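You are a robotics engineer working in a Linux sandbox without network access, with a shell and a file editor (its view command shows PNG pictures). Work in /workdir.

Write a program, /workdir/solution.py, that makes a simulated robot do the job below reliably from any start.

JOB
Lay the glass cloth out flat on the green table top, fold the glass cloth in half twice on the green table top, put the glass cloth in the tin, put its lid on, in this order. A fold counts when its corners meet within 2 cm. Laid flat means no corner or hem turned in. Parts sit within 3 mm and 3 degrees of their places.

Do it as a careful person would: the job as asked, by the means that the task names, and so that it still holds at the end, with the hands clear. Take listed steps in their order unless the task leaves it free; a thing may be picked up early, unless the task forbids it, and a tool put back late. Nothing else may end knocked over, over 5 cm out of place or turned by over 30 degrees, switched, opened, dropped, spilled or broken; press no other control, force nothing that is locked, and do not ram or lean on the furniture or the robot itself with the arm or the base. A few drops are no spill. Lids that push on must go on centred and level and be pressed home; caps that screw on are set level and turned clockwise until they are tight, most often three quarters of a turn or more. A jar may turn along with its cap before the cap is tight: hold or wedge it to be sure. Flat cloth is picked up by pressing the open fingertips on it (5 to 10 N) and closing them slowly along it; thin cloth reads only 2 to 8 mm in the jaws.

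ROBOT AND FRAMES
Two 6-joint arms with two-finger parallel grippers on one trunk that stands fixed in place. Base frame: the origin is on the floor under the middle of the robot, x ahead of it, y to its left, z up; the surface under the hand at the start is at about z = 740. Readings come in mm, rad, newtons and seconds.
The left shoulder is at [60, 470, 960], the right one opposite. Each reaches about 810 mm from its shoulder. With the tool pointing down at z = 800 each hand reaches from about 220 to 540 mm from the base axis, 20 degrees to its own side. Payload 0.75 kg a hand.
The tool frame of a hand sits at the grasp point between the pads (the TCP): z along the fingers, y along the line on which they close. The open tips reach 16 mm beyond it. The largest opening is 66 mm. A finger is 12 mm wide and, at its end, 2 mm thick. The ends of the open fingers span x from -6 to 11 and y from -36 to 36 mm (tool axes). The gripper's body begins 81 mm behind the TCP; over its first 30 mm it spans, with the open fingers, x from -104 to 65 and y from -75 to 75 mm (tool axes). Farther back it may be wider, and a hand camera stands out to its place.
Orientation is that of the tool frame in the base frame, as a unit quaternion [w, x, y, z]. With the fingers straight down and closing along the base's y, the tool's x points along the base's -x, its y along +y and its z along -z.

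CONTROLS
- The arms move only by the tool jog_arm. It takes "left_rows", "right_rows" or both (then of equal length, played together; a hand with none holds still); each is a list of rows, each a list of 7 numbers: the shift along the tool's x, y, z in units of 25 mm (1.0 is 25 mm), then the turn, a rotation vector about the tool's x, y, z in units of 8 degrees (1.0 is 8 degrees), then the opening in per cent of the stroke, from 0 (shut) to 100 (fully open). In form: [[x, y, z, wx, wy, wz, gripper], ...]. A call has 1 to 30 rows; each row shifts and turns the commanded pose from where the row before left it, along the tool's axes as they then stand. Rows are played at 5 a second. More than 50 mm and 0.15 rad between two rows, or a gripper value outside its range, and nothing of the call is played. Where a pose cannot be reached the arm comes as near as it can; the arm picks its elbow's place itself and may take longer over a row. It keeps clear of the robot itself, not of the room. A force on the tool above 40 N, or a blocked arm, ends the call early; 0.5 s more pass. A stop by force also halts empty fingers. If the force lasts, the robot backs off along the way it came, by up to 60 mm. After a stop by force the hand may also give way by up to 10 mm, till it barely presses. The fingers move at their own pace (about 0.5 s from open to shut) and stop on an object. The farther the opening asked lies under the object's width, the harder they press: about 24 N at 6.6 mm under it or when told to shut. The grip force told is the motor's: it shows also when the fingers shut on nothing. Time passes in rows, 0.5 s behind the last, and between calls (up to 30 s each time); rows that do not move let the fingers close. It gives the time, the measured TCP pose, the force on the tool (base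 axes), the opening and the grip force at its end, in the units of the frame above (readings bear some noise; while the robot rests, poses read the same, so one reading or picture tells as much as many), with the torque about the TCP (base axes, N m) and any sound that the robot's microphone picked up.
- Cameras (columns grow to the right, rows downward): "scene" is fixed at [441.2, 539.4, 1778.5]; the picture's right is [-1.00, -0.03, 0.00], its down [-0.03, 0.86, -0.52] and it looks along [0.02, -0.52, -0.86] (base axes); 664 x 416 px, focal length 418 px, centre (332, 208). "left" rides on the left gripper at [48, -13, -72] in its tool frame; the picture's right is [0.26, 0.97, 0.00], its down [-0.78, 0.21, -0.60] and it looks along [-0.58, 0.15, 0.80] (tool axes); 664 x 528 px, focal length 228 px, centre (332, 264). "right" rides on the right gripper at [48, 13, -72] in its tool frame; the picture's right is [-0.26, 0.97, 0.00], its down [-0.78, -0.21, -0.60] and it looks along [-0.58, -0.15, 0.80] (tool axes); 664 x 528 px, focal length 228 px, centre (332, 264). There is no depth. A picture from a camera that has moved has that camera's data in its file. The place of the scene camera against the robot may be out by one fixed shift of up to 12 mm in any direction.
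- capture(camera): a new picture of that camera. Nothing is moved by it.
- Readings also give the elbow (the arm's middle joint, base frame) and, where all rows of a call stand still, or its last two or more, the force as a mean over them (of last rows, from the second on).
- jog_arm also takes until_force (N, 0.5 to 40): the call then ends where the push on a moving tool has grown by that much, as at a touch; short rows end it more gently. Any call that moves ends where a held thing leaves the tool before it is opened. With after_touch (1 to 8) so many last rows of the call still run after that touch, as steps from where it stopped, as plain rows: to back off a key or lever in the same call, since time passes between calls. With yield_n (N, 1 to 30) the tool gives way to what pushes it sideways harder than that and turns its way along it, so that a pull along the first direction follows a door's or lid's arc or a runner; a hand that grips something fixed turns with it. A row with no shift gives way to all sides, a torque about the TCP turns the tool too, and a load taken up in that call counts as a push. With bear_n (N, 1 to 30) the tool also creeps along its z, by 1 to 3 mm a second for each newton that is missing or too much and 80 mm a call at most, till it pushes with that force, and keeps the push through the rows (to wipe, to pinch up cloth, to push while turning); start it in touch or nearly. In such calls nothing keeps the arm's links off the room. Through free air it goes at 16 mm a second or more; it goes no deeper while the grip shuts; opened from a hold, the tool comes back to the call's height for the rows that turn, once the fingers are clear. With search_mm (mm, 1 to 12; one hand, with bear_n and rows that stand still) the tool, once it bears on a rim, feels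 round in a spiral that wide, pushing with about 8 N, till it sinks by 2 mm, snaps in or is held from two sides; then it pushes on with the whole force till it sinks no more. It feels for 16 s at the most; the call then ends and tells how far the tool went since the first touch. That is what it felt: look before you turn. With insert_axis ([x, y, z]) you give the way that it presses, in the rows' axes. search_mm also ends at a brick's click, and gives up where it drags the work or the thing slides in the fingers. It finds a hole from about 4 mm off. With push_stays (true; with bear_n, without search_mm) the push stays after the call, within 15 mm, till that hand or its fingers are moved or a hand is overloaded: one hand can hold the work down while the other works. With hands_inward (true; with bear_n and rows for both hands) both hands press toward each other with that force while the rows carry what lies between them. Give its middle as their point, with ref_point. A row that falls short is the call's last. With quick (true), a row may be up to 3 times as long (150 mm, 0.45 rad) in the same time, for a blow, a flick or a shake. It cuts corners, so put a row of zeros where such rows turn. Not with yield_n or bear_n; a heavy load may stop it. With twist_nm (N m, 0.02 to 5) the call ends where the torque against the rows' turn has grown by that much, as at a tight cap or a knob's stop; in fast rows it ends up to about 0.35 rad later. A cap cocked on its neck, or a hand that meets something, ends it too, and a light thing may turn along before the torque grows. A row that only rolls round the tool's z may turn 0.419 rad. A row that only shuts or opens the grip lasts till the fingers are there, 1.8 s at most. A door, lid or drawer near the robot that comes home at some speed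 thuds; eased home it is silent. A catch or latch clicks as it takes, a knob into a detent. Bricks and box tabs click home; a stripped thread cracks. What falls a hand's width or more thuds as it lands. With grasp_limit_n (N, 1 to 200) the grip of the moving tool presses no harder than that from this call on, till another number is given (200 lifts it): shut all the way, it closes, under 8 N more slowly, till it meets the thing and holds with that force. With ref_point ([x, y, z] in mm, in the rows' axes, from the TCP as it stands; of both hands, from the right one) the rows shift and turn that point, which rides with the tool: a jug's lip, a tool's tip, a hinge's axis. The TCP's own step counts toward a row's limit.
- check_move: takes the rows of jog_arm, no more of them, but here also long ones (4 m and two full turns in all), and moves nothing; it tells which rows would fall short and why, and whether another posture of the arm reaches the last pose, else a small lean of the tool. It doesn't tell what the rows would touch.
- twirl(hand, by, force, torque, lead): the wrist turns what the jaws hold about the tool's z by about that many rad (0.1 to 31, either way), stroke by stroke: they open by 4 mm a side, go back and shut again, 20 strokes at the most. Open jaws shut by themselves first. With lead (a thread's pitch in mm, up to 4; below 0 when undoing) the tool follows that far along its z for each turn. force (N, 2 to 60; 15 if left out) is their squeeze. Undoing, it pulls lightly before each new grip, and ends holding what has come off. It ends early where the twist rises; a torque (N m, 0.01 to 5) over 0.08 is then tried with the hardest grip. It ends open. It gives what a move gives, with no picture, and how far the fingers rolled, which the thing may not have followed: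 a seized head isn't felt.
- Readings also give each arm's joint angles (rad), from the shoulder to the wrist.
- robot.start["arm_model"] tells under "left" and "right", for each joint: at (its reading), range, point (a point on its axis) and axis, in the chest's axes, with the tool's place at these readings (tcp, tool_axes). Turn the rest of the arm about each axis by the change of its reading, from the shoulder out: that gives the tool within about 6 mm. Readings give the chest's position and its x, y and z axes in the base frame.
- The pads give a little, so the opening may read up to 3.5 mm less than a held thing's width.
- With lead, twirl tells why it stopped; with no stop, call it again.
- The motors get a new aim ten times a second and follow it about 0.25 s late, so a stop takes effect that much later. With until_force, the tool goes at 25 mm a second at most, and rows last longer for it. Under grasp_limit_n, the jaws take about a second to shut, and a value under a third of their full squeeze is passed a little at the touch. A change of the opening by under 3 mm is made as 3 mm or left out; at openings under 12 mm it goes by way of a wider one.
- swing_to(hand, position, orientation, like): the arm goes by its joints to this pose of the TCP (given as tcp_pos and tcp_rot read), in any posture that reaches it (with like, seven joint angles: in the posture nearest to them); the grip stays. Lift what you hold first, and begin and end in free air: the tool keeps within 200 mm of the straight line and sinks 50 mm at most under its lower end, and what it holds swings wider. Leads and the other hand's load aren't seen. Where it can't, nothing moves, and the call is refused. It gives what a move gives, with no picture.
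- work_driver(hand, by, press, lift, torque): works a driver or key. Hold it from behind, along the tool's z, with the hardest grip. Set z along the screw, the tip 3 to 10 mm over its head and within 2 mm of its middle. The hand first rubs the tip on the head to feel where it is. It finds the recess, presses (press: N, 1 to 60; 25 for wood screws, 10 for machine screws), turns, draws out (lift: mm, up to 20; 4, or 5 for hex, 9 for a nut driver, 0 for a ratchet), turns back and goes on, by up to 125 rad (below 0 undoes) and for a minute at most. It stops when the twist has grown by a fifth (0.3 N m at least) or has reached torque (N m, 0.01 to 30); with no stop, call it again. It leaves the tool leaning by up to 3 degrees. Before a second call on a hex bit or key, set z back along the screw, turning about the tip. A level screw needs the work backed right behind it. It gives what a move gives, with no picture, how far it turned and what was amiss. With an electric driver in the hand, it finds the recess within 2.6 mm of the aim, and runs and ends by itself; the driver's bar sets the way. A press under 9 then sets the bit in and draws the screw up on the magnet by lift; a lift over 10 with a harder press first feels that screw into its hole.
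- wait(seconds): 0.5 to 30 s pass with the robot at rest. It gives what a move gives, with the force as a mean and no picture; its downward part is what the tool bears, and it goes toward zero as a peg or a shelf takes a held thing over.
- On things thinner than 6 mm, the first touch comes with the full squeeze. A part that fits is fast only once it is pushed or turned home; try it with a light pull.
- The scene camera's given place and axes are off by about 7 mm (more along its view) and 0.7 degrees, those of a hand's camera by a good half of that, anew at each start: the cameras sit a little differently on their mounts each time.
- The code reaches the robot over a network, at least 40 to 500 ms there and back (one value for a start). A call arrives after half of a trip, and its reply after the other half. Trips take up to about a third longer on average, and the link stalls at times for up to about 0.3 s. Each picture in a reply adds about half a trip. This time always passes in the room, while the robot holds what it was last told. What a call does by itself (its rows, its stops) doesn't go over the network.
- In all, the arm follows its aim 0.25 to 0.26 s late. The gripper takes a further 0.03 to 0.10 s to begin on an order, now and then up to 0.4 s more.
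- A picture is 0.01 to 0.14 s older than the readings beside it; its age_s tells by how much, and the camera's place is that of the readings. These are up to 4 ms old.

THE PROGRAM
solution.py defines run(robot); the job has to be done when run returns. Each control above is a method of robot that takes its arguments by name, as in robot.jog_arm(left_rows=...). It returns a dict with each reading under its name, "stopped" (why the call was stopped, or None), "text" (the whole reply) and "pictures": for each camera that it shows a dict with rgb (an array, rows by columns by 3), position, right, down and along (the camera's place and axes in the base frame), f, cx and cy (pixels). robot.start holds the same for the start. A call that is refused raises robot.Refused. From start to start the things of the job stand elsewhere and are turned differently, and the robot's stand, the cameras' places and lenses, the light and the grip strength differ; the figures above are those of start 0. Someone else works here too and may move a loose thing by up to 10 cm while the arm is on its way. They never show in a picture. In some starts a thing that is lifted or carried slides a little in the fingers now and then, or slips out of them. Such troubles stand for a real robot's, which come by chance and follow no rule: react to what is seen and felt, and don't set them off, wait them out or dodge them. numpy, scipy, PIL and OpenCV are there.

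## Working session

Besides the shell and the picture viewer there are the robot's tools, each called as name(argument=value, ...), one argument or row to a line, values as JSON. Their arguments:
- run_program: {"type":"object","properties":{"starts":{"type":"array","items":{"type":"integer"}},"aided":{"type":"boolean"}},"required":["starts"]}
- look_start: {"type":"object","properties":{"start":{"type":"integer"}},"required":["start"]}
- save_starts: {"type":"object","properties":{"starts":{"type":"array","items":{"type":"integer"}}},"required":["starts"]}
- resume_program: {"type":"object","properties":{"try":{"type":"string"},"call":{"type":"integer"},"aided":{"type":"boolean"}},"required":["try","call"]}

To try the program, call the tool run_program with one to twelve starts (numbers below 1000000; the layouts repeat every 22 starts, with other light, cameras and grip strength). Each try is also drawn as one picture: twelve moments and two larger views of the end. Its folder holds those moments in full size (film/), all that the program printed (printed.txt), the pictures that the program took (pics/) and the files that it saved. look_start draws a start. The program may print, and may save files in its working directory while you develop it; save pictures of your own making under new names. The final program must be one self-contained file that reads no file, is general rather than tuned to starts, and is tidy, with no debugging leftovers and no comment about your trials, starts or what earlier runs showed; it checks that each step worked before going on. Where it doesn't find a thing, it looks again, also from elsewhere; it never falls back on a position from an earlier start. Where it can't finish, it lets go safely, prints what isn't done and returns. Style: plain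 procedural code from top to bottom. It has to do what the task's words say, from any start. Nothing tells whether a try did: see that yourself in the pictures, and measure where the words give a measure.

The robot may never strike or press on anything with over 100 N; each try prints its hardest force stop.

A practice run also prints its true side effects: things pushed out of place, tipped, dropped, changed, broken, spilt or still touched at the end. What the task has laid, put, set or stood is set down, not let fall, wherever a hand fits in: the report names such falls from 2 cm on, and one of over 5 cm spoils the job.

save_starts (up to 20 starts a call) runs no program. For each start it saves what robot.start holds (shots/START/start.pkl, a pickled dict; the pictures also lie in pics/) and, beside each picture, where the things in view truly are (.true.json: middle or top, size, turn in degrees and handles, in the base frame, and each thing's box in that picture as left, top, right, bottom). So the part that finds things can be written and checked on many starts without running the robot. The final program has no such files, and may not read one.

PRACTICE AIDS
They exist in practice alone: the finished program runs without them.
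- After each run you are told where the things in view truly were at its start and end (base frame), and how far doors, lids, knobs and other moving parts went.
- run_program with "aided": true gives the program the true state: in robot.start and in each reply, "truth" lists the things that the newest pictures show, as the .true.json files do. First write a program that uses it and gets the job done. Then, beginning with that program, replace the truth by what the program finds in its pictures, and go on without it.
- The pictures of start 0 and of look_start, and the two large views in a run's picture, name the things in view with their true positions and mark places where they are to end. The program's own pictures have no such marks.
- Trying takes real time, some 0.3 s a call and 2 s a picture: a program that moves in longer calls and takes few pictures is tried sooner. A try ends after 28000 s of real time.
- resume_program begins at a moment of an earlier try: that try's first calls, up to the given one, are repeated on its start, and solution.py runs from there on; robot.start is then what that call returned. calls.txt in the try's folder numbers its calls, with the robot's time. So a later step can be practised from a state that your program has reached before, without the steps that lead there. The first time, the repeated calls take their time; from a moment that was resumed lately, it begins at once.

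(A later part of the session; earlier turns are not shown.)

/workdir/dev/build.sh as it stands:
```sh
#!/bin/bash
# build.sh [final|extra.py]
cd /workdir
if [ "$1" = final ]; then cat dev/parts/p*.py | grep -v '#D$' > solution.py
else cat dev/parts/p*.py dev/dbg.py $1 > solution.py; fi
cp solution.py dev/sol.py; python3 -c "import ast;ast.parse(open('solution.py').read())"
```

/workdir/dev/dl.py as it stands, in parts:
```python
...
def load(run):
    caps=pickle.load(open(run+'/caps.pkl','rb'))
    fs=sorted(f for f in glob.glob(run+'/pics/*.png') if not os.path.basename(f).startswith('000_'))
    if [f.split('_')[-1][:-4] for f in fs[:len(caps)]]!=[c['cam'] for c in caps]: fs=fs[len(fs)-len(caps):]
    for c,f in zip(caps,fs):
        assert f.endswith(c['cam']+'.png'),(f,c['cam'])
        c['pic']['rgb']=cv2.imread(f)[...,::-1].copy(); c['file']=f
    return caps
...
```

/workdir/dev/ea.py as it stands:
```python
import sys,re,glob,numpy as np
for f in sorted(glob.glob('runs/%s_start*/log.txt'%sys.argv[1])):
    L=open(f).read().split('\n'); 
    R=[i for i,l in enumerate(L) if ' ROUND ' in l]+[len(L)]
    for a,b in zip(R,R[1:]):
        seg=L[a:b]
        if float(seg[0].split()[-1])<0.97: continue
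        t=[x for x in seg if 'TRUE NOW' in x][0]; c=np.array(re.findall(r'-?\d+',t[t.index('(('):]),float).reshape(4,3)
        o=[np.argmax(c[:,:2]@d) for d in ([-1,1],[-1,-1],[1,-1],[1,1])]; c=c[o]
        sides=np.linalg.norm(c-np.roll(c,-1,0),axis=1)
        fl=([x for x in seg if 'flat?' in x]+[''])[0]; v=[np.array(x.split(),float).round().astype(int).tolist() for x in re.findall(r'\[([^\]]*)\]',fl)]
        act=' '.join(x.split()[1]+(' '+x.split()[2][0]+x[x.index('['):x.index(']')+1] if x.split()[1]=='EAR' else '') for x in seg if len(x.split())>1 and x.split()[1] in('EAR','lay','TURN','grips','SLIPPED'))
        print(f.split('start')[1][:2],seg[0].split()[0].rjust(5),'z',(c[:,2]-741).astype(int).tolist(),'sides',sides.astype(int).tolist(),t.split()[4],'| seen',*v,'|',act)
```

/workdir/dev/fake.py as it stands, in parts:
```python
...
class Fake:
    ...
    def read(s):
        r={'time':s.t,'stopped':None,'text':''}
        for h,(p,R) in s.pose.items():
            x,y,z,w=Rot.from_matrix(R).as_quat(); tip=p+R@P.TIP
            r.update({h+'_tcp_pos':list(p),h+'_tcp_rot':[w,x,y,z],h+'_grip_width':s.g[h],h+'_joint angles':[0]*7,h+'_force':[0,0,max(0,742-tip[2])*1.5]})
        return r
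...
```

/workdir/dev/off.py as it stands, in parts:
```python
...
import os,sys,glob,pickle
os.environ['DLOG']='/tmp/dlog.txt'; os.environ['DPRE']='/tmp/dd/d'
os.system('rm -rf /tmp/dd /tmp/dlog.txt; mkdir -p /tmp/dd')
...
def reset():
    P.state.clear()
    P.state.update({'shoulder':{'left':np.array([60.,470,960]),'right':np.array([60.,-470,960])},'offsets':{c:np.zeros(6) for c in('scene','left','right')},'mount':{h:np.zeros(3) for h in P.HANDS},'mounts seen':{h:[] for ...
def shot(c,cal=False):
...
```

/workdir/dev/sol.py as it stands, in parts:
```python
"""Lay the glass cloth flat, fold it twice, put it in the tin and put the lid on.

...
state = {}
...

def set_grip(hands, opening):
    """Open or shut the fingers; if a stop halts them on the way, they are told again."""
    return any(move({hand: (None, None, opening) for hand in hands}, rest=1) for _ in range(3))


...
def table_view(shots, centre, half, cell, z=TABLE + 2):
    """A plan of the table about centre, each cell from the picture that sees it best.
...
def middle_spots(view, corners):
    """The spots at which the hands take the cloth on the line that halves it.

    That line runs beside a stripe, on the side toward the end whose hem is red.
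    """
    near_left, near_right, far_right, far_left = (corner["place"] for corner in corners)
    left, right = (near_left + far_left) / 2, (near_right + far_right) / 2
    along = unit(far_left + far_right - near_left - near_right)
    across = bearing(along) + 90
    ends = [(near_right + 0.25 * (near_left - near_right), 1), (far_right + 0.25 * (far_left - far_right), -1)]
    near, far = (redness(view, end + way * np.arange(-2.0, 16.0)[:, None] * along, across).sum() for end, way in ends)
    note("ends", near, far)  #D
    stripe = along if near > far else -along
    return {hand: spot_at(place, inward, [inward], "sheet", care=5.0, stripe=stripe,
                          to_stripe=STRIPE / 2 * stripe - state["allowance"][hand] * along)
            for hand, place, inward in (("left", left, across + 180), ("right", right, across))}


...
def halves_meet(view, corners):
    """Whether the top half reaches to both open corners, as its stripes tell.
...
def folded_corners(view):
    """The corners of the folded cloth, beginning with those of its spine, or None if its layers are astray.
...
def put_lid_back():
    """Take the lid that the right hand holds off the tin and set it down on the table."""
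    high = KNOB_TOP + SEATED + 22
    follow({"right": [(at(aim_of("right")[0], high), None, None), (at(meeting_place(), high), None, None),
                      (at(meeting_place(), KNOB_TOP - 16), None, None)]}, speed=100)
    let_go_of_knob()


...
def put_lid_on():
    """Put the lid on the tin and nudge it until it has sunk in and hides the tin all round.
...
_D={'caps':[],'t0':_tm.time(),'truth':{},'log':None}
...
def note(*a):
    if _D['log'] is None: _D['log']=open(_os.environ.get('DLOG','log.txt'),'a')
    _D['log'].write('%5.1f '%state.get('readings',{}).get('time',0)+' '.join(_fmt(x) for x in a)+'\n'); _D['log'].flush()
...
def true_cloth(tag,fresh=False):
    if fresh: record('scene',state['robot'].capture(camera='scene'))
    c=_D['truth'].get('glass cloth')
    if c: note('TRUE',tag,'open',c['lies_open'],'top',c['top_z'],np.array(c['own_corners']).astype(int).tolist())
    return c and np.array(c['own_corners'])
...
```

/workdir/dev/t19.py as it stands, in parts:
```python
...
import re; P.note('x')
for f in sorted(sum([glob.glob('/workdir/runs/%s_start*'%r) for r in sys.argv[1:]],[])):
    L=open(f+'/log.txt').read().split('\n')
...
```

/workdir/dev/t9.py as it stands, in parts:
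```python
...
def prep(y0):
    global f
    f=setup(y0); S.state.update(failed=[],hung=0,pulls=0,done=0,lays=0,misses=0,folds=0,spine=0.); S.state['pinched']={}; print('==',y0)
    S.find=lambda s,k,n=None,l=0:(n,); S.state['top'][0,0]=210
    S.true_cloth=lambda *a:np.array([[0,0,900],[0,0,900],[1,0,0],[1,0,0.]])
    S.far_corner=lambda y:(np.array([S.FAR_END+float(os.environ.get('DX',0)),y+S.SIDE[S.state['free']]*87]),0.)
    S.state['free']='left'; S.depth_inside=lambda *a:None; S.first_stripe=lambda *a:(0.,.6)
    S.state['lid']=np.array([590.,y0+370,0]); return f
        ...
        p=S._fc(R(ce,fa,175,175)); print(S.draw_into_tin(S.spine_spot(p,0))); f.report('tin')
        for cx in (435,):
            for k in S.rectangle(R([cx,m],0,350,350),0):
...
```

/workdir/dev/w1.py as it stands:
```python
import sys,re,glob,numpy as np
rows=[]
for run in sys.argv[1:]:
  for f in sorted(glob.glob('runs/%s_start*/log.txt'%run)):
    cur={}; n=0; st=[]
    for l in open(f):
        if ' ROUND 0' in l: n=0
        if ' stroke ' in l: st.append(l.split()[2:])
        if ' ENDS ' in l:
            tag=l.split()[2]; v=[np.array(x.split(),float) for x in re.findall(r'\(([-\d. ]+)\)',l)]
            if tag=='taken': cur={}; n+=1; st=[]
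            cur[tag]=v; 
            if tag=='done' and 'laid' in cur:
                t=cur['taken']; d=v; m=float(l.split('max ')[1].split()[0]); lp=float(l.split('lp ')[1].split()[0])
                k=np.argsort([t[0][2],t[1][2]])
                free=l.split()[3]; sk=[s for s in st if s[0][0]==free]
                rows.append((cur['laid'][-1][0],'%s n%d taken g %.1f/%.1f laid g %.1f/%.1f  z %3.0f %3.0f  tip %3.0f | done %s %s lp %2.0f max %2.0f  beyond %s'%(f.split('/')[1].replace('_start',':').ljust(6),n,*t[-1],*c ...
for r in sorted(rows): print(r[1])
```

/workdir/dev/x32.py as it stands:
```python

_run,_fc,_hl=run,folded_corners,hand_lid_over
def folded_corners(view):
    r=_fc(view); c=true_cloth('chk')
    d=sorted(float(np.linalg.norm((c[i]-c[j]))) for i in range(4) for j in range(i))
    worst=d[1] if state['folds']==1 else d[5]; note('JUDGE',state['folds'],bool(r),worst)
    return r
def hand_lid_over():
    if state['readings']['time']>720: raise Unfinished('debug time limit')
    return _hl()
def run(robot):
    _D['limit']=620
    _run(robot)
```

```bash
cd /workdir; python3 - <<'E'
s=open('dev/t9.py').read()
s=s[:s.index("        for cx in (435,):")]
s=s.replace("folds=0,spine=0.);","folds=0,spine=0.,allowance={'left':0.,'right':0.});",1)
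open('dev/t9.py','w').write(s)
E
cd /tmp; timeout 300 python3 /workdir/dev/t9.py -35 2>&1 | tail -15
cat > /workdir/dev/t20.py <<'E'
from off import *
P.note('x')
# halves_meet on real pictures
for f,t in (('054_start45',160.5),('054_start43',293.1),('054_start44',248.6),('054_start47',254.2)):
    f='/workdir/runs/'+f; caps=dl.load(f); reset(); [shot(c) for c in caps[:6]]
    cs=[c for c in caps if abs(c['read']['time']-t)<.06]; cs=[[c for c in cs if c['cam']==k][0] for k in('left','right','scene')]
    ss=[shot(c,True) for c in cs]; P.state.update(folds=1,spine=0.,allowance={'left':0.,'right':0.})
    C=np.array(P._D['truth']['glass cloth']['own_corners'])
    v=P.table_view(ss,C[:,:2].mean(0)+[80,0],330,1.5); print(P.halves_meet(v,P.folded_corners(v)),P.state['allowance'])
# put_lid_on flow on recorded pictures
f='/workdir/runs/054_start46'; caps=dl.load(f); reset(); [shot(c) for c in caps[:6]]
pick=lambda t:[c for c in caps if c['cam']=='right' and abs(c['read']['time']-t)<.6][-1]
seq=[pick(t) for t in (447.7,484,491,505)]; shot(seq[0],True)
P.snap=lambda cam:shot(seq.pop(0),True)
P.hand_lid_over=lambda:np.array([345.,0,0]); P.measure_tin=lambda *a:None
for n in('follow','travel','set_grip','let_go_of_knob'): setattr(P,n,lambda *a,**k:True)
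P.come_down=lambda h,tip,axes,**k:print('down',tip); P.set_lid_on=lambda l,g:print('set',g) or True
P.put_lid_on(); print('ok',len(seq)); print(open('/tmp/dlog.txt').read()[-900:])
E
cd /workdir/dev; python3 t20.py
```

```text
pinch    t 13 gap 48 bad 0  (427 163 754) hd -90 tl -0 ro 0 | (427 -163 754) hd 90 tl -0 ro 0
end      t 23 gap 48 bad 0  (455 163 751) hd -90 tl 5 ro -30 | (455 -163 751) hd 90 tl 5 ro 30
True 0.0
slide {'left': array([368., 100.]), 'right': array([ 368., -125.])} -90.0
slid     t 44 gap 29 bad 0  (553 5 830) hd -69 tl 36 ro 0 | (329 -5 830) hd -28 tl -0 ro 0
-90.0 [458.   0.]
pinch    t 65 gap 35 bad 0  (311 74 754) hd 90 tl -4 ro -4 | (311 -76 754) hd 90 tl 28 ro -1
True True
done     t 90 gap 36 bad 0  (395 113 830) hd 90 tl -10 ro 1 | (395 -120 830) hd 90 tl 30 ro 1
slide {'left': array([348.,   0.])} 90.0
padslid  t 108 gap 24 bad 0  (407 -104 830) hd -54 tl 30 ro 0 | (150 -200 930) hd 70 tl -0 ro 0
pinch    t 128 gap 63 bad 0  (150 200 930) hd -70 tl -0 ro 0 | (410 -137 754) hd 0 tl 0 ro 5
end      t 134 gap 276 bad 0  (150 200 930) hd -70 tl -0 ro 0 | (410 -432 756) hd -0 tl -0 ro 0
True
tin      t 138 gap 479 bad 0  (150 200 930) hd -70 tl -0 ro 0 | (410 -432 840) hd -0 tl -0 ro 0
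False {'left': np.float64(7.683598802958307), 'right': 0.0}
False {'left': np.float64(6.136174029394894), 'right': 0.0}
True {'left': 0.0, 'right': 0.0}
False {'left': 0.0, 'right': np.float64(4.296698745899485)}
set [ 408.7 -377.8   89.9]
down [ 414.7 -372.6  802. ]
down [ 406.1 -381.4  802. ]
ok 0
84.1 TRUE tin (410.0 -380.0 765.0) -90.0 tilt 0
484.1 TRUE tin lid (415.0 -377.0 807.0) 0.00 tilt 3
484.1 above (lid) [413.9 -372.5 90.0 50.1] [0.32 0.72 1.50] 590
484.1 TRUE tin (410.0 -380.0 765.0) -90.0 tilt 0
484.1 TRUE tin lid (415.0 -377.0 807.0) 0.00 tilt 3
484.1 above (tin lid) [409.0 -377.3 90.1 -0.11 414.7 -372.6 89.8 49.4] [0.17 0.74 1.53] 590
484.1 LID None [5.7 4.7 -0.30 49.6]
490.7 nudged [414.7 -372.6 89.8 49.4] [411.7 -376.8] [-5.7 -4.7] [411.4 -370.7 805.0] 66.0
505.1 TRUE tin (407.0 -381.0 765.0) -90.0 tilt 0
505.1 TRUE tin lid (406.0 -382.0 799.0) 0.00 tilt 0
505.1 above (lid) [404.7 -380.1 89.5 40.1] [0.14 0.23 0.31] 580
505.1 TRUE tin (407.0 -381.0 765.0) -90.0 tilt 0
505.1 TRUE tin lid (406.0 -382.0 799.0) 0.00 tilt 0
505.1 above (tin lid) [407.0 -377.8 89.5 -0.12 404.6 -380.3 89.5 39.6] [0.15 0.23 0.28] 580
505.1 LID [-4.3 -2.75 -0.60 40.2] [-2.44 -2.46 0.07 39.7]
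```

```bash
cd /workdir; dev/build.sh dev/x32.py
```

```text
(no output)
```

run_program(
  starts=[72,73,74,75,76,77,78,79,81,83,84,85],
  aided=true,
)

```text
start 72: the program ran to its end; ended at 494 s after 278 calls; force stops 0; side effects: none; picture: runs/055_start72/film.png
truly, at the start (base frame, mm): glass cloth middle [465.0, -1.0, 764.0], its own corners [[409.0, 48.0, 749.0], [372.0, -93.0, 741.0], [538.0, -2.0, 747.0], [461.0, 72.0, 741.0]], 22% lying open; green table top top [570.0, -35.0, 740.0], turned 90.0 degrees; tin top [410.0, -380.0, 744.0], turned -90.0 degrees; tin lid middle [450.0, 277.0, 757.0], turned -157.0 degrees; tin middle [410.0, -380.0, 765.0], turned -90.0 degrees
truly, at the end (base frame, mm): green table top top [570.0, -35.0, 740.0], turned 90.0 degrees; tin top [410.0, -380.0, 744.0], turned -90.0 degrees; tin lid middle [410.0, -380.0, 799.0], turned -180.0 degrees; tin middle [410.0, -380.0, 765.0], turned -90.0 degrees; tube sleeve middle [363.0, 529.0, 775.0], turned -90.0 degrees; tube sleeve middle [411.0, 529.0, 775.0], turned -90.0 degrees

start 73: the program ran to its end; ended at 650 s after 393 calls; force stops 0; side effects: none; picture: runs/055_start73/film.png
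truly, at the start (base frame, mm): glass cloth middle [530.0, 42.0, 759.0], its own corners [[440.0, 112.0, 741.0], [407.0, -23.0, 741.0], [622.0, 29.0, 759.0], [642.0, 150.0, 741.0]], 26% lying open; tin top [410.0, -280.0, 744.0], turned -90.0 degrees; tin lid middle [597.0, 414.0, 757.0], turned -2.0 degrees; tin middle [410.0, -280.0, 765.0], turned -90.0 degrees
truly, at the end (base frame, mm): glass cloth middle [424.0, 39.0, 742.0], its own corners [[257.0, -126.0, 741.0], [593.0, -102.0, 759.0], [593.0, 148.0, 743.0], [247.0, 149.0, 751.0]], 87% lying open; green table top top [570.0, 65.0, 740.0], turned 90.0 degrees; tin top [420.0, -281.0, 744.0], turned -92.0 degrees; tin lid middle [597.0, 414.0, 757.0], turned -2.0 degrees; tin middle [420.0, -281.0, 765.0], turned -92.0 degrees
Not done: laying the cloth flat, folding it twice, putting it in the tin, putting the lid on (debug time limit).

start 74: the program ran to its end; ended at 438 s after 289 calls; force stops 0; side effects: none; picture: runs/055_start74/film.png
truly, at the start (base frame, mm): glass cloth middle [520.0, 64.0, 762.0], its own corners [[435.0, 89.0, 741.0], [452.0, -42.0, 741.0], [561.0, 74.0, 803.0], [539.0, 202.0, 741.0]], 21% lying open; tin top [410.0, -280.0, 744.0], turned -90.0 degrees; tin lid middle [465.0, 334.0, 757.0], turned 6.0 degrees; tin middle [410.0, -280.0, 765.0], turned -90.0 degrees
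truly, at the end (base frame, mm): glass cloth middle [409.0, -279.0, 749.0], its own corners [[482.0, -187.0, 759.0], [488.0, -189.0, 752.0], [487.0, -188.0, 748.0], [477.0, -208.0, 761.0]], 25% lying open; green table top top [570.0, 65.0, 740.0], turned 90.0 degrees; tin top [407.0, -280.0, 744.0], turned -90.0 degrees; tin lid middle [407.0, -281.0, 799.0], turned -90.0 degrees; tin middle [407.0, -280.0, 765.0], turned -90.0 degrees

start 75: the program ran to its end; ended at 476 s after 308 calls; force stops 0; side effects: none; picture: runs/055_start75/film.png
truly, at the start (base frame, mm): glass cloth middle [476.0, -150.0, 759.0], its own corners [[386.0, -132.0, 741.0], [399.0, -252.0, 741.0], [546.0, -132.0, 741.0], [444.0, -41.0, 741.0]], 24% lying open; green table top top [570.0, -135.0, 740.0], turned 90.0 degrees; tin top [410.0, -480.0, 744.0], turned -90.0 degrees; tin lid middle [408.0, 161.0, 757.0], turned -57.0 degrees; tin middle [410.0, -480.0, 765.0], turned -90.0 degrees
truly, at the end (base frame, mm): green table top top [570.0, -135.0, 740.0], turned 90.0 degrees; tin lid middle [410.0, -480.0, 799.0], turned -90.0 degrees; tube sleeve middle [363.0, 429.0, 775.0], turned -90.0 degrees; tube sleeve middle [411.0, 429.0, 775.0], turned -90.0 degrees; tube sleeve middle [363.0, 475.0, 775.0], turned -90.0 degrees; tube sleeve middle [411.0, 475.0, 775.0], turned -90.0 degrees; blue sample tube middle [459.0, 429.0, 785.0], turned -90.0 degrees; tube sleeve middle [363.0, 521.0, 775.0], turned -90.0 degrees; tin middle [410.0, -480.0, 765.0], turned -90.0 degrees; centrifuge tube rack middle [435.0, 475.0, 755.0], turned -90.0 degrees; red sample tube middle [459.0, 475.0, 785.0], turned -90.0 degrees; tube sleeve middle [411.0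, 521.0, 775.0], turned -90.0 degrees

start 76: the program ran to its end; ended at 693 s after 427 calls; force stops 0; side effects: none; picture: runs/055_start76/film.png
truly, at the start (base frame, mm): glass cloth middle [487.0, -16.0, 762.0], its own corners [[416.0, 32.0, 744.0], [393.0, -82.0, 741.0], [547.0, -28.0, 741.0], [526.0, 94.0, 741.0]], 26% lying open; tin top [410.0, -380.0, 744.0], turned -90.0 degrees; tin lid middle [529.0, 247.0, 757.0], turned -1.0 degrees; tin middle [410.0, -380.0, 765.0], turned -90.0 degrees
truly, at the end (base frame, mm): glass cloth middle [336.0, -26.0, 745.0], its own corners [[334.0, 205.0, 741.0], [472.0, -1.0, 755.0], [239.0, -162.0, 750.0], [494.0, -83.0, 750.0]], 49% lying open; green table top top [570.0, -35.0, 740.0], turned 90.0 degrees; tin top [410.0, -380.0, 744.0], turned -90.0 degrees; tin lid middle [595.0, 338.0, 757.0], turned -1.0 degrees; tin middle [410.0, -380.0, 765.0], turned -90.0 degrees; tube sleeve middle [363.0, 529.0, 775.0], turned -90.0 degrees; tube sleeve middle [411.0, 529.0, 775.0], turned -90.0 degrees
Not done: laying the cloth flat, folding it twice, putting it in the tin, putting the lid on (debug time limit).

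start 77: the program ran to its end; ended at 635 s after 428 calls; force stops 1, the hardest at 45 N; side effects: none; picture: runs/055_start77/film.png
truly, at the start (base frame, mm): glass cloth middle [445.0, -68.0, 763.0], its own corners [[364.0, -6.0, 741.0], [349.0, -152.0, 741.0], [489.0, -34.0, 798.0], [520.0, 48.0, 741.0]], 20% lying open; green table top top [570.0, -35.0, 740.0], turned 90.0 degrees; tin top [410.0, -380.0, 744.0], turned -90.0 degrees; tin lid middle [400.0, 277.0, 757.0], turned 177.0 degrees; tin middle [410.0, -380.0, 765.0], turned -90.0 degrees
truly, at the end (base frame, mm): glass cloth middle [350.0, -16.0, 744.0], its own corners [[432.0, 75.0, 741.0], [430.0, 59.0, 755.0], [421.0, 70.0, 746.0], [413.0, 59.0, 743.0]], 26% lying open; green table top top [570.0, -35.0, 740.0], turned 90.0 degrees; tin top [410.0, -381.0, 744.0], turned -90.0 degrees; tin lid middle [594.0, 344.0, 757.0], turned 180.0 degrees; tin middle [410.0, -381.0, 765.0], turned -90.0 degrees; tube sleeve middle [363.0, 529.0, 775.0], turned -90.0 degrees; tube sleeve middle [411.0, 529.0, 775.0], turned -90.0 degrees
Not done: folding it twice, putting it in the tin, putting the lid on (debug time limit).

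start 78: the program ran to its end; ended at 643 s after 442 calls; force stops 0; side effects: none; picture: runs/055_start78/film.png
truly, at the start (base frame, mm): glass cloth middle [476.0, -39.0, 761.0], its own corners [[392.0, -18.0, 741.0], [412.0, -150.0, 741.0], [532.0, -14.0, 792.0], [443.0, 76.0, 741.0]], 23% lying open; green table top top [570.0, -35.0, 740.0], turned 90.0 degrees; tin top [410.0, -380.0, 744.0], turned -90.0 degrees; tin lid middle [475.0, 291.0, 757.0], turned 106.0 degrees; tin middle [410.0, -380.0, 765.0], turned -90.0 degrees
truly, at the end (base frame, mm): glass cloth middle [447.0, 13.0, 742.0], its own corners [[265.0, 87.0, 743.0], [607.0, 159.0, 753.0], [637.0, -131.0, 750.0], [287.0, -172.0, 741.0]], 90% lying open; green table top top [570.0, -35.0, 740.0], turned 90.0 degrees; tin top [410.0, -380.0, 744.0], turned -90.0 degrees; tin lid middle [590.0, 344.0, 757.0], turned 89.0 degrees; tin middle [410.0, -380.0, 765.0], turned -90.0 degrees; tube sleeve middle [363.0, 529.0, 775.0], turned -90.0 degrees
Not done: laying the cloth flat, folding it twice, putting it in the tin, putting the lid on (debug time limit).

start 79: the program ran to its end; ended at 402 s after 256 calls; force stops 0; side effects: none; picture: runs/055_start79/film.png
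truly, at the start (base frame, mm): glass cloth middle [418.0, -74.0, 767.0], its own corners [[351.0, -31.0, 741.0], [344.0, -169.0, 741.0], [473.0, -56.0, 813.0], [391.0, 36.0, 741.0]], 21% lying open; green table top top [570.0, -85.0, 740.0], turned 90.0 degrees; tin top [410.0, -430.0, 744.0], turned -90.0 degrees; tin lid middle [461.0, 222.0, 757.0], turned 17.0 degrees; tin middle [410.0, -430.0, 765.0], turned -90.0 degrees
truly, at the end (base frame, mm): green table top top [570.0, -85.0, 740.0], turned 90.0 degrees; tin lid middle [407.0, -430.0, 799.0], turned 0.0 degrees; tube sleeve middle [363.0, 479.0, 775.0], turned -90.0 degrees; tin middle [406.0, -430.0, 765.0], turned -90.0 degrees; tube sleeve middle [411.0, 479.0, 775.0], turned -90.0 degrees; tube sleeve middle [363.0, 525.0, 775.0], turned -90.0 degrees; blue sample tube middle [459.0, 479.0, 785.0], turned -90.0 degrees

start 81: the program ran to its end; ended at 655 s after 484 calls; force stops 2, the hardest at 40 N; side effects: none; picture: runs/055_start81/film.png
truly, at the start (base frame, mm): glass cloth middle [473.0, -95.0, 756.0], its own corners [[398.0, -57.0, 744.0], [347.0, -161.0, 741.0], [568.0, -127.0, 742.0], [539.0, 20.0, 742.0]], 32% lying open; green table top top [570.0, -35.0, 740.0], turned 90.0 degrees; tin top [410.0, -380.0, 744.0], turned -90.0 degrees; tin lid middle [415.0, 269.0, 757.0], turned 7.0 degrees; tin middle [410.0, -380.0, 765.0], turned -90.0 degrees
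truly, at the end (base frame, mm): glass cloth middle [446.0, -3.0, 742.0], its own corners [[617.0, 88.0, 741.0], [271.0, 73.0, 741.0], [268.0, 77.0, 741.0], [617.0, 81.0, 743.0]], 50% lying open; green table top top [570.0, -35.0, 740.0], turned 90.0 degrees; tin top [410.0, -380.0, 744.0], turned -90.0 degrees; tin lid middle [592.0, 345.0, 757.0], turned 0.0 degrees; tin middle [410.0, -380.0, 765.0], turned -90.0 degrees; tube sleeve middle [363.0, 529.0, 775.0], turned -90.0 degrees
Not done: folding it twice, putting it in the tin, putting the lid on (debug time limit).

start 83: the program ran to its end; ended at 666 s after 411 calls; force stops 0; side effects: none; picture: runs/055_start83/film.png
truly, at the start (base frame, mm): glass cloth middle [521.0, -28.0, 761.0], its own corners [[460.0, 42.0, 741.0], [420.0, -95.0, 741.0], [561.0, -25.0, 799.0], [525.0, 73.0, 741.0]], 22% lying open; tin top [410.0, -380.0, 744.0], turned -90.0 degrees; tin lid middle [539.0, 259.0, 757.0], turned -39.0 degrees; tin middle [410.0, -380.0, 765.0], turned -90.0 degrees
truly, at the end (base frame, mm): glass cloth middle [450.0, 2.0, 741.0], its own corners [[280.0, 174.0, 748.0], [279.0, -176.0, 741.0], [626.0, -174.0, 745.0], [625.0, 172.0, 756.0]], 99% lying open; green table top top [570.0, -35.0, 740.0], turned 90.0 degrees; tin top [410.0, -380.0, 744.0], turned -90.0 degrees; tin lid middle [591.0, 342.0, 757.0], turned 2.0 degrees; tin middle [410.0, -380.0, 765.0], turned -90.0 degrees; tube sleeve middle [363.0, 529.0, 775.0], turned -90.0 degrees; tube sleeve middle [411.0, 529.0, 775.0], turned -90.0 degrees
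Not done: laying the cloth flat, folding it twice, putting it in the tin, putting the lid on (debug time limit).

start 84: the program ran to its end; ended at 648 s after 411 calls; force stops 0; side effects: none; picture: runs/055_start84/film.png
truly, at the start (base frame, mm): glass cloth middle [486.0, -184.0, 763.0], its own corners [[440.0, -131.0, 741.0], [388.0, -242.0, 741.0], [537.0, -203.0, 795.0], [559.0, -79.0, 741.0]], 20% lying open; green table top top [570.0, -135.0, 740.0], turned 90.0 degrees; tin top [410.0, -480.0, 744.0], turned -90.0 degrees; tin lid middle [549.0, 180.0, 757.0], turned 21.0 degrees; tin middle [410.0, -480.0, 765.0], turned -90.0 degrees
truly, at the end (base frame, mm): glass cloth middle [339.0, -82.0, 743.0], its own corners [[268.0, 108.0, 743.0], [292.0, -219.0, 757.0], [453.0, -290.0, 749.0], [528.0, 40.0, 741.0]], 79% lying open; green table top top [570.0, -135.0, 740.0], turned 90.0 degrees; tin top [410.0, -480.0, 744.0], turned -90.0 degrees; tin lid middle [584.0, 243.0, 757.0], turned 1.0 degrees; tube sleeve middle [363.0, 429.0, 775.0], turned -90.0 degrees; tube sleeve middle [411.0, 429.0, 775.0], turned -90.0 degrees; tube sleeve middle [363.0, 475.0, 775.0], turned -90.0 degrees; tube sleeve middle [411.0, 475.0, 775.0], turned -90.0 degrees; blue sample tube middle [459.0, 429.0, 785.0], turned -90.0 degrees; tube sleeve middle [363.0, 521.0, 775.0], turned -90.0 degrees; tin middle [410.0, -480.0, 765.0], turned -90.0 degrees; centrifuge tube rack middle [435.0, 475.0, 755.0], turned -90.0 degrees; red sample tube middle [459.0, 475.0, 785.0], turned -90.0 degrees; tube sleeve middle [411.0, 521.0, 775.0], turned -90.0 degrees
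Not done: laying the cloth flat, folding it twice, putting it in the tin, putting the lid on (debug time limit).

start 85: the program ran to its end; ended at 647 s after 364 calls; force stops 0; side effects: none; picture: runs/055_start85/film.png
truly, at the start (base frame, mm): glass cloth middle [464.0, -87.0, 763.0], its own corners [[401.0, -43.0, 741.0], [377.0, -178.0, 741.0], [539.0, -76.0, 754.0], [451.0, 33.0, 741.0]], 23% lying open; green table top top [570.0, -35.0, 740.0], turned 90.0 degrees; tin top [410.0, -380.0, 744.0], turned -90.0 degrees; tin lid middle [403.0, 229.0, 757.0], turned 179.0 degrees; tin middle [410.0, -380.0, 765.0], turned -90.0 degrees
truly, at the end (base frame, mm): glass cloth middle [440.0, 17.0, 742.0], its own corners [[289.0, 198.0, 759.0], [620.0, 169.0, 754.0], [610.0, -170.0, 741.0], [280.0, -132.0, 760.0]], 97% lying open; green table top top [570.0, -35.0, 740.0], turned 90.0 degrees; tin top [410.0, -380.0, 744.0], turned -90.0 degrees; tin lid middle [589.0, 342.0, 757.0], turned -179.0 degrees; tin middle [410.0, -380.0, 765.0], turned -90.0 degrees; tube sleeve middle [363.0, 529.0, 775.0], turned -90.0 degrees
Not done: laying the cloth flat, folding it twice, putting it in the tin, putting the lid on (debug time limit).
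```

```bash
cd /workdir; for s in 72 73 74 75 76 77 78 79 81 83 84 85; do echo "== $s"; grep -E " ROUND | JUDGE |OFFSET|HALVES|SLIPPED|EMPTY|LOST|REBITE| LID |UNFIN|PAIRS (TIN|INTIN|FINAL|PADTAKEN)| TURN | OUT " runs/055_start$s/log.txt | awk '{ $1=int($1); print }' | sed -e 's/ROUND/\nR/' -e 's/ area//' -e 's/JUDGE/J/' -e 's/HALVES/H/' -e 's/PAIRS//' | cut -c1-70 | tr '\n' '|' | sed -e 's/|\([0-9]*\) |R/\n\1 R/g' | grep -v "^[0-9]* R 0 [0-9] [0-9.]*$" | cut -c1-260; echo; done
```

```text
== 72
36 |R 0 0 0.20
76 R 0 1 0.36|97 LOST stopped in row 5 (right hand): the held thing left the tool; t
239 R 1 3 0.53|239 J 1 True 6.7|239 H left -0.62|239 H right -0.54
261 R 1 3 0.51|261 J 1 True 6.4|298 REBITE right=9.3
348 R 2 3 0.27|348 J 2 True 18.0|348 OFFSET 5.3 11.6 5.2
371 R 2 3 0.27|371 J 2 True 18.5|371 OFFSET 7.4 11.4 5.2|409  PADTAKEN (3 9 9 16 16 19)|416  INTIN (3 7 8 18 18 21)|424  TIN (3 7 8 18 18 21)|424 TINOFFSET [13.5 6.4] ([176.8 177.1 180.5 177.2] [2.61 -0.27 4.5 2.|489 LID [0.17 0.21 0.15 40.8] [0.17 0.21 0.15 4

== 73
14 |R 0 0 0.27
142 R 1 2 0.54|142 J 1 True 14.4|142 H left -0.28|142 H right -0.74
164 R 1 2 0.54|164 J 1 True 13.9|194 REBITE right=8.8
239 R 2 2 0.29|239 J 2 True 20.1|239 OFFSET 7.6 1.83 21.0|265 REBITE right=8.0
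296 R 1 3 0.68
582 R 0 6 0.92|605 EMPTY (left) left=-0.04 right=0.04
646 R 0 6 0.92|646 UNFINISHED debug time limit|650  FINAL (251 275 337 346 428 434)|

== 74
28 |R 0 0 0.20
199 R 1 3 0.53|199 J 1 True 5.7|199 H left 0.19|199 H right 1.66
222 R 1 3 0.50|222 J 1 True 4.6|254 REBITE right=9.9
301 R 2 3 0.26|301 J 2 True 22.6|301 OFFSET 9.6 9.3 14.5
321 R 2 3 0.26|321 J 2 True 21.6|321 OFFSET 9.1 3.1 14.5|349  PADTAKEN (2 9 10 21 22 22)|356  INTIN (5 9 13 21 23 26)|362  TIN (5 8 12 22 23 27)|362 TINOFFSET [13.5 2.10] ([178.7 177.3 177.4 171.3] [1.85 0.21 4.4 1.|416 LID [4.0 1.07 0.61 46.0] [5.0 0.59 0.36 

== 75
41 |R 0 0 0.23
217 R 1 3 0.54|217 J 1 True 9.7|217 H left -0.86|217 H right 0.26
241 R 1 3 0.52|241 J 1 True 10.1
305 R 2 3 0.28|305 J 2 True 16.3|305 OFFSET 6.5 7.9 4.8
328 R 2 3 0.27|328 J 2 True 16.2|328 OFFSET 4.6 3.8 4.8|363  PADTAKEN (5 7 10 15 15 15)
371 R 2 3 0.25|371 J 2 True 15.1|371 OFFSET 4.7 5.7 4.8|400  PADTAKEN (5 7 10 16 16 16)|407  INTIN (5 6 7 16 17 18)|413  TIN (5 5 6 16 17 18)|413 TINOFFSET [8.5 1.76] ([176.5 180.9 180.1 168.6] [1.80 4.0 3.8 1.83|472 LID [-0.48 0.64 0.19 40.6] [-0.48 0.64 0.19

== 76
43 |R 0 0 0.25
250 R 1 3 0.53|250 J 1 True 3.2|250 H left -2.79|250 H right 2.30
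274 R 1 3 0.52|274 J 1 True 3.3|313 REBITE left=8.4
357 R 2 3 0.28|357 J 2 True 20.1|357 OFFSET 16.3 2.36 8.6
379 R 2 3 0.28|379 J 2 True 20.2|379 OFFSET 12.3 -0.09 8.6|414  PADTAKEN (2 9 11 20 22 27)|421  INTIN (3 7 9 34 35 36)|428  TIN (3 7 9 34 35 36)|428 TINOFFSET [inf inf] ([175.1 169.9 196.8 179.9] [1.14 2.84 1.25 17.|430  TIN (3 7 9 34 35 36)|448 OUT 8.6|452 SL
601 R 0 6 0.43|625 LOST stopped in row 4 (right hand): the held thing left the tool; |625 EMPTY (right) left=0.04 right=-0.04|643 REBITE right=8.1
689 R 0 6 0.51|689 UNFINISHED debug time limit|693  FINAL (85 248 267 283 330 379)|

== 77
28 |R 0 0 0.21|48 EMPTY (left) left=0.04
111 R 0 2 0.39|128 EMPTY (right) left=-0.04 right=-0.04
249 R 1 4 0.54|249 J 1 True 15.7|249 H left 0.55|249 H right -1.51
270 R 1 4 0.53|270 J 1 True 15.3
336 R 2 4 0.28|336 J 2 False 33.6|356 LOST stopped in row 2 (left hand): the arm was blocked (arm near t
380 R 1 5 0.52
425 R 0 6 0.89|468 LOST stopped in row 3 (left hand): the held thing left the tool; t
515 R 0 6 1.06|548 LOST stopped in row 1 (left hand): the force on the tool passed it
554 R 1 6 0.54|554 J 1 True 25.6|554 H left -1.09|554 H right -0.68
574 R 1 6 0.53|574 J 1 True 24.4
632 R 2 6 0.27|632 UNFINISHED debug time limit|635  FINAL (13 14 17 21 21 25)|

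== 78
26 |R 0 0 0.23
189 R 1 3 0.53|189 J 1 True 20.9|189 H left 1.37|189 H right 1.18
209 R 1 3 0.53|209 J 1 True 21.4|240 REBITE right=7.3
284 R 2 3 0.28|284 J 2 False 30.1|306 REBITE right=7.8
336 R 1 4 0.49
639 R 0 6 0.94|639 UNFINISHED debug time limit|642  FINAL (260 292 350 353 431 461)|

== 79
30 |R 0 0 0.22
158 R 1 2 0.54|158 J 1 True 12.4|158 H left 1.37|158 H right -1.13
181 R 1 2 0.54|181 J 1 True 12.2
256 R 2 2 0.28|256 J 2 True 15.7|256 OFFSET 4.7 2.64 6.0
279 R 2 2 0.27|279 J 2 True 15.7|279 OFFSET 1.03 1.05 6.0|306  PADTAKEN (5 6 8 14 17 18)|312  INTIN (3 7 7 16 18 21)|319  TIN (4 6 7 16 17 20)|319 TINOFFSET [9.2 0.63] ([177.4 173.8 183.6 172.7] [1.89 -0.41 3.2 4.|378 LID None [6.0 -0.67 -0.40 44.0]|397 LID [-

== 81
26 |R 0 0 0.32
173 R 1 3 0.53|173 J 1 True 18.3|173 H left -5.3|173 H right -8.5
196 R 1 3 0.52|196 J 1 True 18.5|247 EMPTY (right) left=-0.04 right=-0.04|280 EMPTY (right) left=-0.04 right=-0.04|309 LOST stopped in row 8 (right hand): the force on the tool passed i|311 LOST stopped in row 1 (right hand): the force on the tool passed i
324 R 1 3 0.53|324 J 1 True 18.3|354 REBITE left=9.0|356 REBITE left=8.6
381 R 1 3 0.53|381 J 1 True 18.7|404 REBITE left=8.6|407 REBITE left=8.6
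431 R 1 3 0.53|431 J 1 True 18.7|456 REBITE left=8.6|459 REBITE left=8.6
482 R 1 3 0.53
564 R 1 4 0.53|564 J 1 True 5.5|564 H left -6.1|564 H right -8.8
584 R 1 4 0.52|584 J 1 True 6.3|619 REBITE left=7.9|623 REBITE left=9.4
651 R 1 4 0.53|651 UNFINISHED debug time limit|654  FINAL (5 7)|

== 83
32 |R 0 0 0.23|59 EMPTY (right) right=0.04|74 EMPTY (right) right=0.04
260 R 1 3 0.53|260 J 1 True 7.7|260 H left 1.16|260 H right 0.96
284 R 1 3 0.53|284 J 1 True 6.4|325 REBITE left=8.7
374 R 2 3 0.27|374 J 2 False 22.4
535 R 0 6 0.40|559 EMPTY (left) left=0.04 right=0.04
661 R 0 6 1.04|661 UNFINISHED debug time limit|665  FINAL (345 346 347 350 491 491)|

== 84
30 |R 0 0 0.20
284 R 0 6 1.04|313 LOST stopped in row 6 (right hand): the held thing left the tool; |313 EMPTY (right) left=0.04 right=-0.04
353 R 1 6 0.53|353 J 1 True 10.2|353 H left -9.0|353 H right -5.9
374 R 1 6 0.50|374 J 1 True 10.0
436 R 2 6 0.28|436 J 2 True 24.9|436 OFFSET inf inf 4.4|453 LOST stopped in row 1 (right hand): the held thing left the tool; 
485 R 1 6 0.46|505 EMPTY (left right) left=0.04 right=-0.04
644 R 0 6 0.82|644 UNFINISHED debug time limit|647  FINAL (176 269 328 339 351 439)|

== 85
34 |R 0 0 0.23
237 R 1 3 0.53|237 J 1 True 18.6|237 H left -0.02|237 H right -0.48
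262 R 1 3 0.52|262 J 1 True 19.0
338 R 2 3 0.28|338 J 2 True 25.1|338 OFFSET 0.88 7.7 21.7|367 REBITE right=9.2|370 REBITE right=9.0|375 LOST stopped in row 6 (left hand): the held thing left the tool; t|375 EMPTY (left) left=-0.04 right=0.04
427 R 1 4 0.45
641 R 0 6 1.03|641 UNFINISHED debug time limit|646  FINAL (330 332 333 339 454 489)|
```

```bash
cd /workdir; python3 dev/w1.py 055 | cut -c1-160; python3 dev/f3.py 055 | cut -c1-150; python3 dev/ea.py 055 | cut -c1-170
```

```text
055:75 n1 taken g 2.2/5.3 laid g 2.2/5.0  z   0  13  tip -35 | done [-10  -4  15] [ 4 -5  8] lp  6 max 16  beyond 4.8
055:77 n1 taken g 2.2/4.2 laid g 2.2/4.2  z  13  20  tip -43 | done [ -8 -14  10] [ 24 -18   1] lp  2 max 34  beyond 13.1
055:78 n1 taken g 2.2/6.7 laid g 2.2/4.2  z   8  26  tip -35 | done [ 12 -14   6] [ 22 -18   1] lp  5 max 30  beyond 14.1
055:72 n1 taken g 2.4/3.0 laid g 2.4/3.0  z   8  26  tip -41 | done [ -8 -12  11] [ 5 -6  4] lp  3 max 18  beyond 5.2
055:73 n1 taken g 2.7/4.9 laid g 2.4/4.8  z  -4  -2  tip -32 | done [ 2  3 12] [ 8  2 20] lp  5 max 20  beyond 21.0
055:83 n1 taken g 2.4/2.7 laid g 2.4/2.4  z  -2  -2  tip -32 | done [  6 -16  15] [-6 -5  9] lp  3 max 22  beyond 11.0
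055:77 n1 taken g 2.6/2.6 laid g 2.6/2.2  z   8  13  tip -26 | done [ 8 -8 15] [-2  3  6] lp 25 max 25  beyond 6.1
055:76 n1 taken g 2.7/5.4 laid g 2.7/5.4  z   0  21  tip -47 | done [-11   0   8] [ 9 -2  8] lp  2 max 20  beyond 8.6
055:84 n1 taken g 3.0/4.2 laid g 2.8/4.0  z  13  24  tip -31 | done [-22   6  11] [-6  8  9] lp  2 max 25  beyond 4.4
055:74 n1 taken g 3.4/2.3 laid g 3.2/2.3  z  -1  22  tip -45 | done [-12 -14  18] [ 5 -4 12] lp  2 max 23  beyond 14.5
055:79 n1 taken g 4.1/6.1 laid g 4.1/5.8  z  -3  14  tip -31 | done [ 0  4 15] [6 2 3] lp  5 max 16  beyond 6.0
055:85 n1 taken g 6.9/4.8 laid g 6.3/4.6  z  -1  15  tip -33 | done [14 -8 15] [ 22 -12   4] lp  2 max 25  beyond 21.7
055 72  239.1  L d(far-near)    0    3  -2 |  4|  R d(far-near)    0    3  -6 |  7| g  (2.20 2.20) 338.7   st 3.00 1.50 1.00 1.00 | miss 8.0 -0.49 7.3
055 73  142.9  L d(far-near)    0   -3  -1 |  3|  R d(far-near)    0   -8 -12 | 14| g  (2.40 2.20) 338.7   st 2.50 4.0 -3.00 -1.50 | miss 4.8 2.66 4.1
055 74  199.6  L d(far-near)   -2   -5  -2 |  6|  R d(far-near)    1   -1  -2 |  2| g  (2.20 2.20) 337.1   st -2.50 0.50 2.50 1.50 | miss 6.2 5.8 8.3 
055 75  217.9  L d(far-near)    0   -3  -3 |  4|  R d(far-near)   -3   -6  -7 | 10| g  (2.20 2.20) 340.1   st 1.50 3.00 2.00 1.00 | miss 2.32 7.8 2.06
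055 76  250.5  L d(far-near)    0   -1  -1 |  1|  R d(far-near)    1    0  -3 |  3| g  (2.20 2.40) 338.1   st 9.0 3.00 0.50 -2.00 | miss 5.8 6.5 -4.2 
055 77  249.5  L d(far-near)   -3   -1  -1 |  3|  R d(far-near)   -6   -4 -14 | 16| g  (2.20 2.20) 338.6   st 3.5 1.00 1.50 2.00 | miss 10.5 5.1 2.19 
055 77  554.8  L d(far-near)   12  -22   5 | 26|  R d(far-near)   -5   -7   3 |  9| g  (2.20 2.20) 338.5   st -0.50 -1.00 2.00 2.50 | miss 1.94 10.8 6
055 78  189.5  L d(far-near)    3    5  -2 |  6|  R d(far-near)   -9  -10 -16 | 21| g  (2.20 2.20) 340.5   st 4.5 -1.00 1.50 2.50 | miss 6.0 14.3 4.4 
055 79  158.7  L d(far-near)    5    0  -2 |  5|  R d(far-near)   -3   -1 -12 | 12| g  (2.30 2.30) 340.3   st -3.00 -8.0 2.00 1.00 | miss -2.45 0.98 4
055 81  173.5  L d(far-near)   -3   10 -15 | 18|  R d(far-near)    0    4  -1 |  4| g  (2.20 2.20) 343.9   st -1.00 0.50 -2.50 -2.50 | miss 10.3 2.66 
055 81  564.7  L d(far-near)   -5    1  -2 |  5|  R d(far-near)    2    2   0 |  3| g  (2.20 2.20) 341.4   st 5.5 -3.00 0.00 0.50 | miss 8.1 6.2 5.9 8
055 83  260.0  L d(far-near)   -3    1  -7 |  8|  R d(far-near)    0   -6  -2 |  6| g  (2.40 2.10) 336.5   st 1.00 3.00 -3.00 -2.00 | miss 6.2 6.0 5.5
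055 84  353.7  L d(far-near)    1    2 -10 | 10|  R d(far-near)   -2    3  -1 |  4| g  (2.20 2.20) 335.3 E  st -3.00 2.00 -12.5 1.00 | miss -0.50 10.5
055 85  237.1  L d(far-near)    0    5  -1 |  5|  R d(far-near)  -10   -7 -14 | 19| g  (2.30 2.30) 340.8   st -4.0 3.00 0.50 -2.00 | miss 8.7 10.7 3.7
72 144.3 z [0, 4, 3, 0] sides [329, 352, 341, 286] 0.93 | seen | lay
72 198.3 z [0, 3, 4, 2] sides [355, 355, 346, 349] 0.99 | seen [356, 350, 349, 354] [8, 0, 7, -1] [2, 1, 2, 2] | grips
73  96.2 z [0, 10, 6, 1] sides [348, 350, 349, 345] 0.99 | seen [357, 354, 353, 356] [5, 3, 4, 7] [1, 2, 3, 1] | grips
73 350.6 z [19, 3, 6, 18] sides [328, 324, 302, 317] 0.96 | seen [361, 351, 339, 358] [24, 5, 26, 7] [3, 2, 3, 4] | lay
73 396.2 z [18, 0, 0, 14] sides [330, 331, 329, 326] 0.97 | seen [366, 345, 344, 358] [26, 7, 11, -2] [2, 2, 3, 2] | lay
73 444.6 z [15, 2, 0, 16] sides [345, 331, 324, 340] 0.98 | seen [361, 353, 348, 356] [10, 6, 19, 1] [1, 3, 1, 3] | lay
74 115.0 z [0, 0, 5, 2] sides [339, 277, 351, 321] 0.93 | seen | lay
74 159.8 z [1, 7, 2, 0] sides [353, 342, 338, 351] 0.99 | seen [354, 352, 348, 358] [6, 6, 8, 7] [3, 2, 1, 1] | grips
75 125.9 z [5, 5, 10, 1] sides [338, 351, 349, 328] 0.95 | seen | lay
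75 172.3 z [3, 5, 8, 0] sides [351, 350, 349, 351] 0.99 | seen [355, 355, 357, 357] [2, 8, 2, 5] [3, 1, 3, 1] | grips
76 140.6 z [1, 7, 4, 1] sides [340, 345, 351, 304] 0.97 | seen [355, 352, 356, 346] [17, 5, 3, 8] [4, 1, 4, 1] | lay
76 195.1 z [0, 0, 13, 2] sides [356, 334, 342, 353] 0.97 | seen [361, 344, 350, 356] [6, 6, -4, 10] [3, 1, 4, 2] | grips
77 166.9 z [0, 15, 0, 0] sides [331, 327, 351, 344] 0.94 | seen | lay
77 210.8 z [0, 14, 2, 0] sides [347, 342, 342, 349] 0.98 | seen [356, 348, 353, 357] [10, 5, 2, 6] [2, 2, 2, 2] | grips
77 474.1 z [0, 6, 0, 0] sides [349, 344, 313, 340] 0.98 | seen [356, 354, 354, 357] [3, 7, 12, 16] [3, 3, 1, 1] | lay
77 515.4 z [0, 0, 2, 0] sides [349, 344, 328, 342] 1.00 | seen [360, 356, 358, 356] [2, 11, 6, 16] [1, 1, 1, 1] | grips
78 108.3 z [-2, 21, 6, 0] sides [327, 341, 350, 347] 0.97 | seen [350, 352, 353, 345] [16, 12, 6, 2] [4, 2, 4, 2] | lay
78 151.8 z [0, 20, 0, 6] sides [339, 345, 351, 349] 0.99 | seen [355, 357, 355, 350] [6, 14, 4, 2] [3, 1, 3, 2] | grips
79 122.1 z [0, 10, 4, 0] sides [350, 347, 351, 347] 0.98 | seen [357, 351, 353, 352] [-2, 1, 4, 5] [2, 1, 3, 7] | grips
81 135.3 z [14, 0, 0, 4] sides [346, 352, 350, 352] 1.00 | seen [354, 344, 353, 362] [10, 3, 6, 0] [2, 1, 3, 1] | grips
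81 526.3 z [0, 0, 4, 0] sides [346, 354, 350, 345] 0.99 | seen [354, 347, 354, 362] [8, 6, 6, 8] [3, 1, 4, 2] | grips
83 158.4 z [0, -9, 7, 1] sides [340, 346, 350, 320] 0.97 | seen | lay
83 204.1 z [5, 0, 12, 8] sides [347, 349, 346, 351] 1.00 | seen [354, 354, 353, 357] [6, 6, 6, 6] [2, 2, 1, 1] | grips
83 661.2 z [7, 0, 4, 15] sides [350, 347, 346, 345] 0.99 | seen | 
84 237.7 z [3, 0, 0, 5] sides [352, 341, 354, 353] 0.99 | seen [352, 354, 358, 353] [0, 13, 4, 2] [4, 6, 4, 1] | lay
84 284.2 z [3, 0, 0, 11] sides [351, 352, 343, 353] 0.99 | seen [354, 355, 354, 353] [0, 10, 7, 5] [4, 2, 3, 1] | grips
85 133.3 z [0, 3, 7, 0] sides [305, 335, 351, 333] 0.98 | seen [348, 356, 352, 353] [26, 8, 5, 4] [2, 1, 4, 4] | lay
85 184.0 z [0, 12, 3, 0] sides [344, 340, 350, 354] 0.99 | seen [356, 356, 352, 352] [9, 11, 4, 4] [3, 1, 3, 1] | grips
85 641.1 z [18, 19, 0, 13] sides [330, 332, 339, 332] 0.97 | seen | 
```

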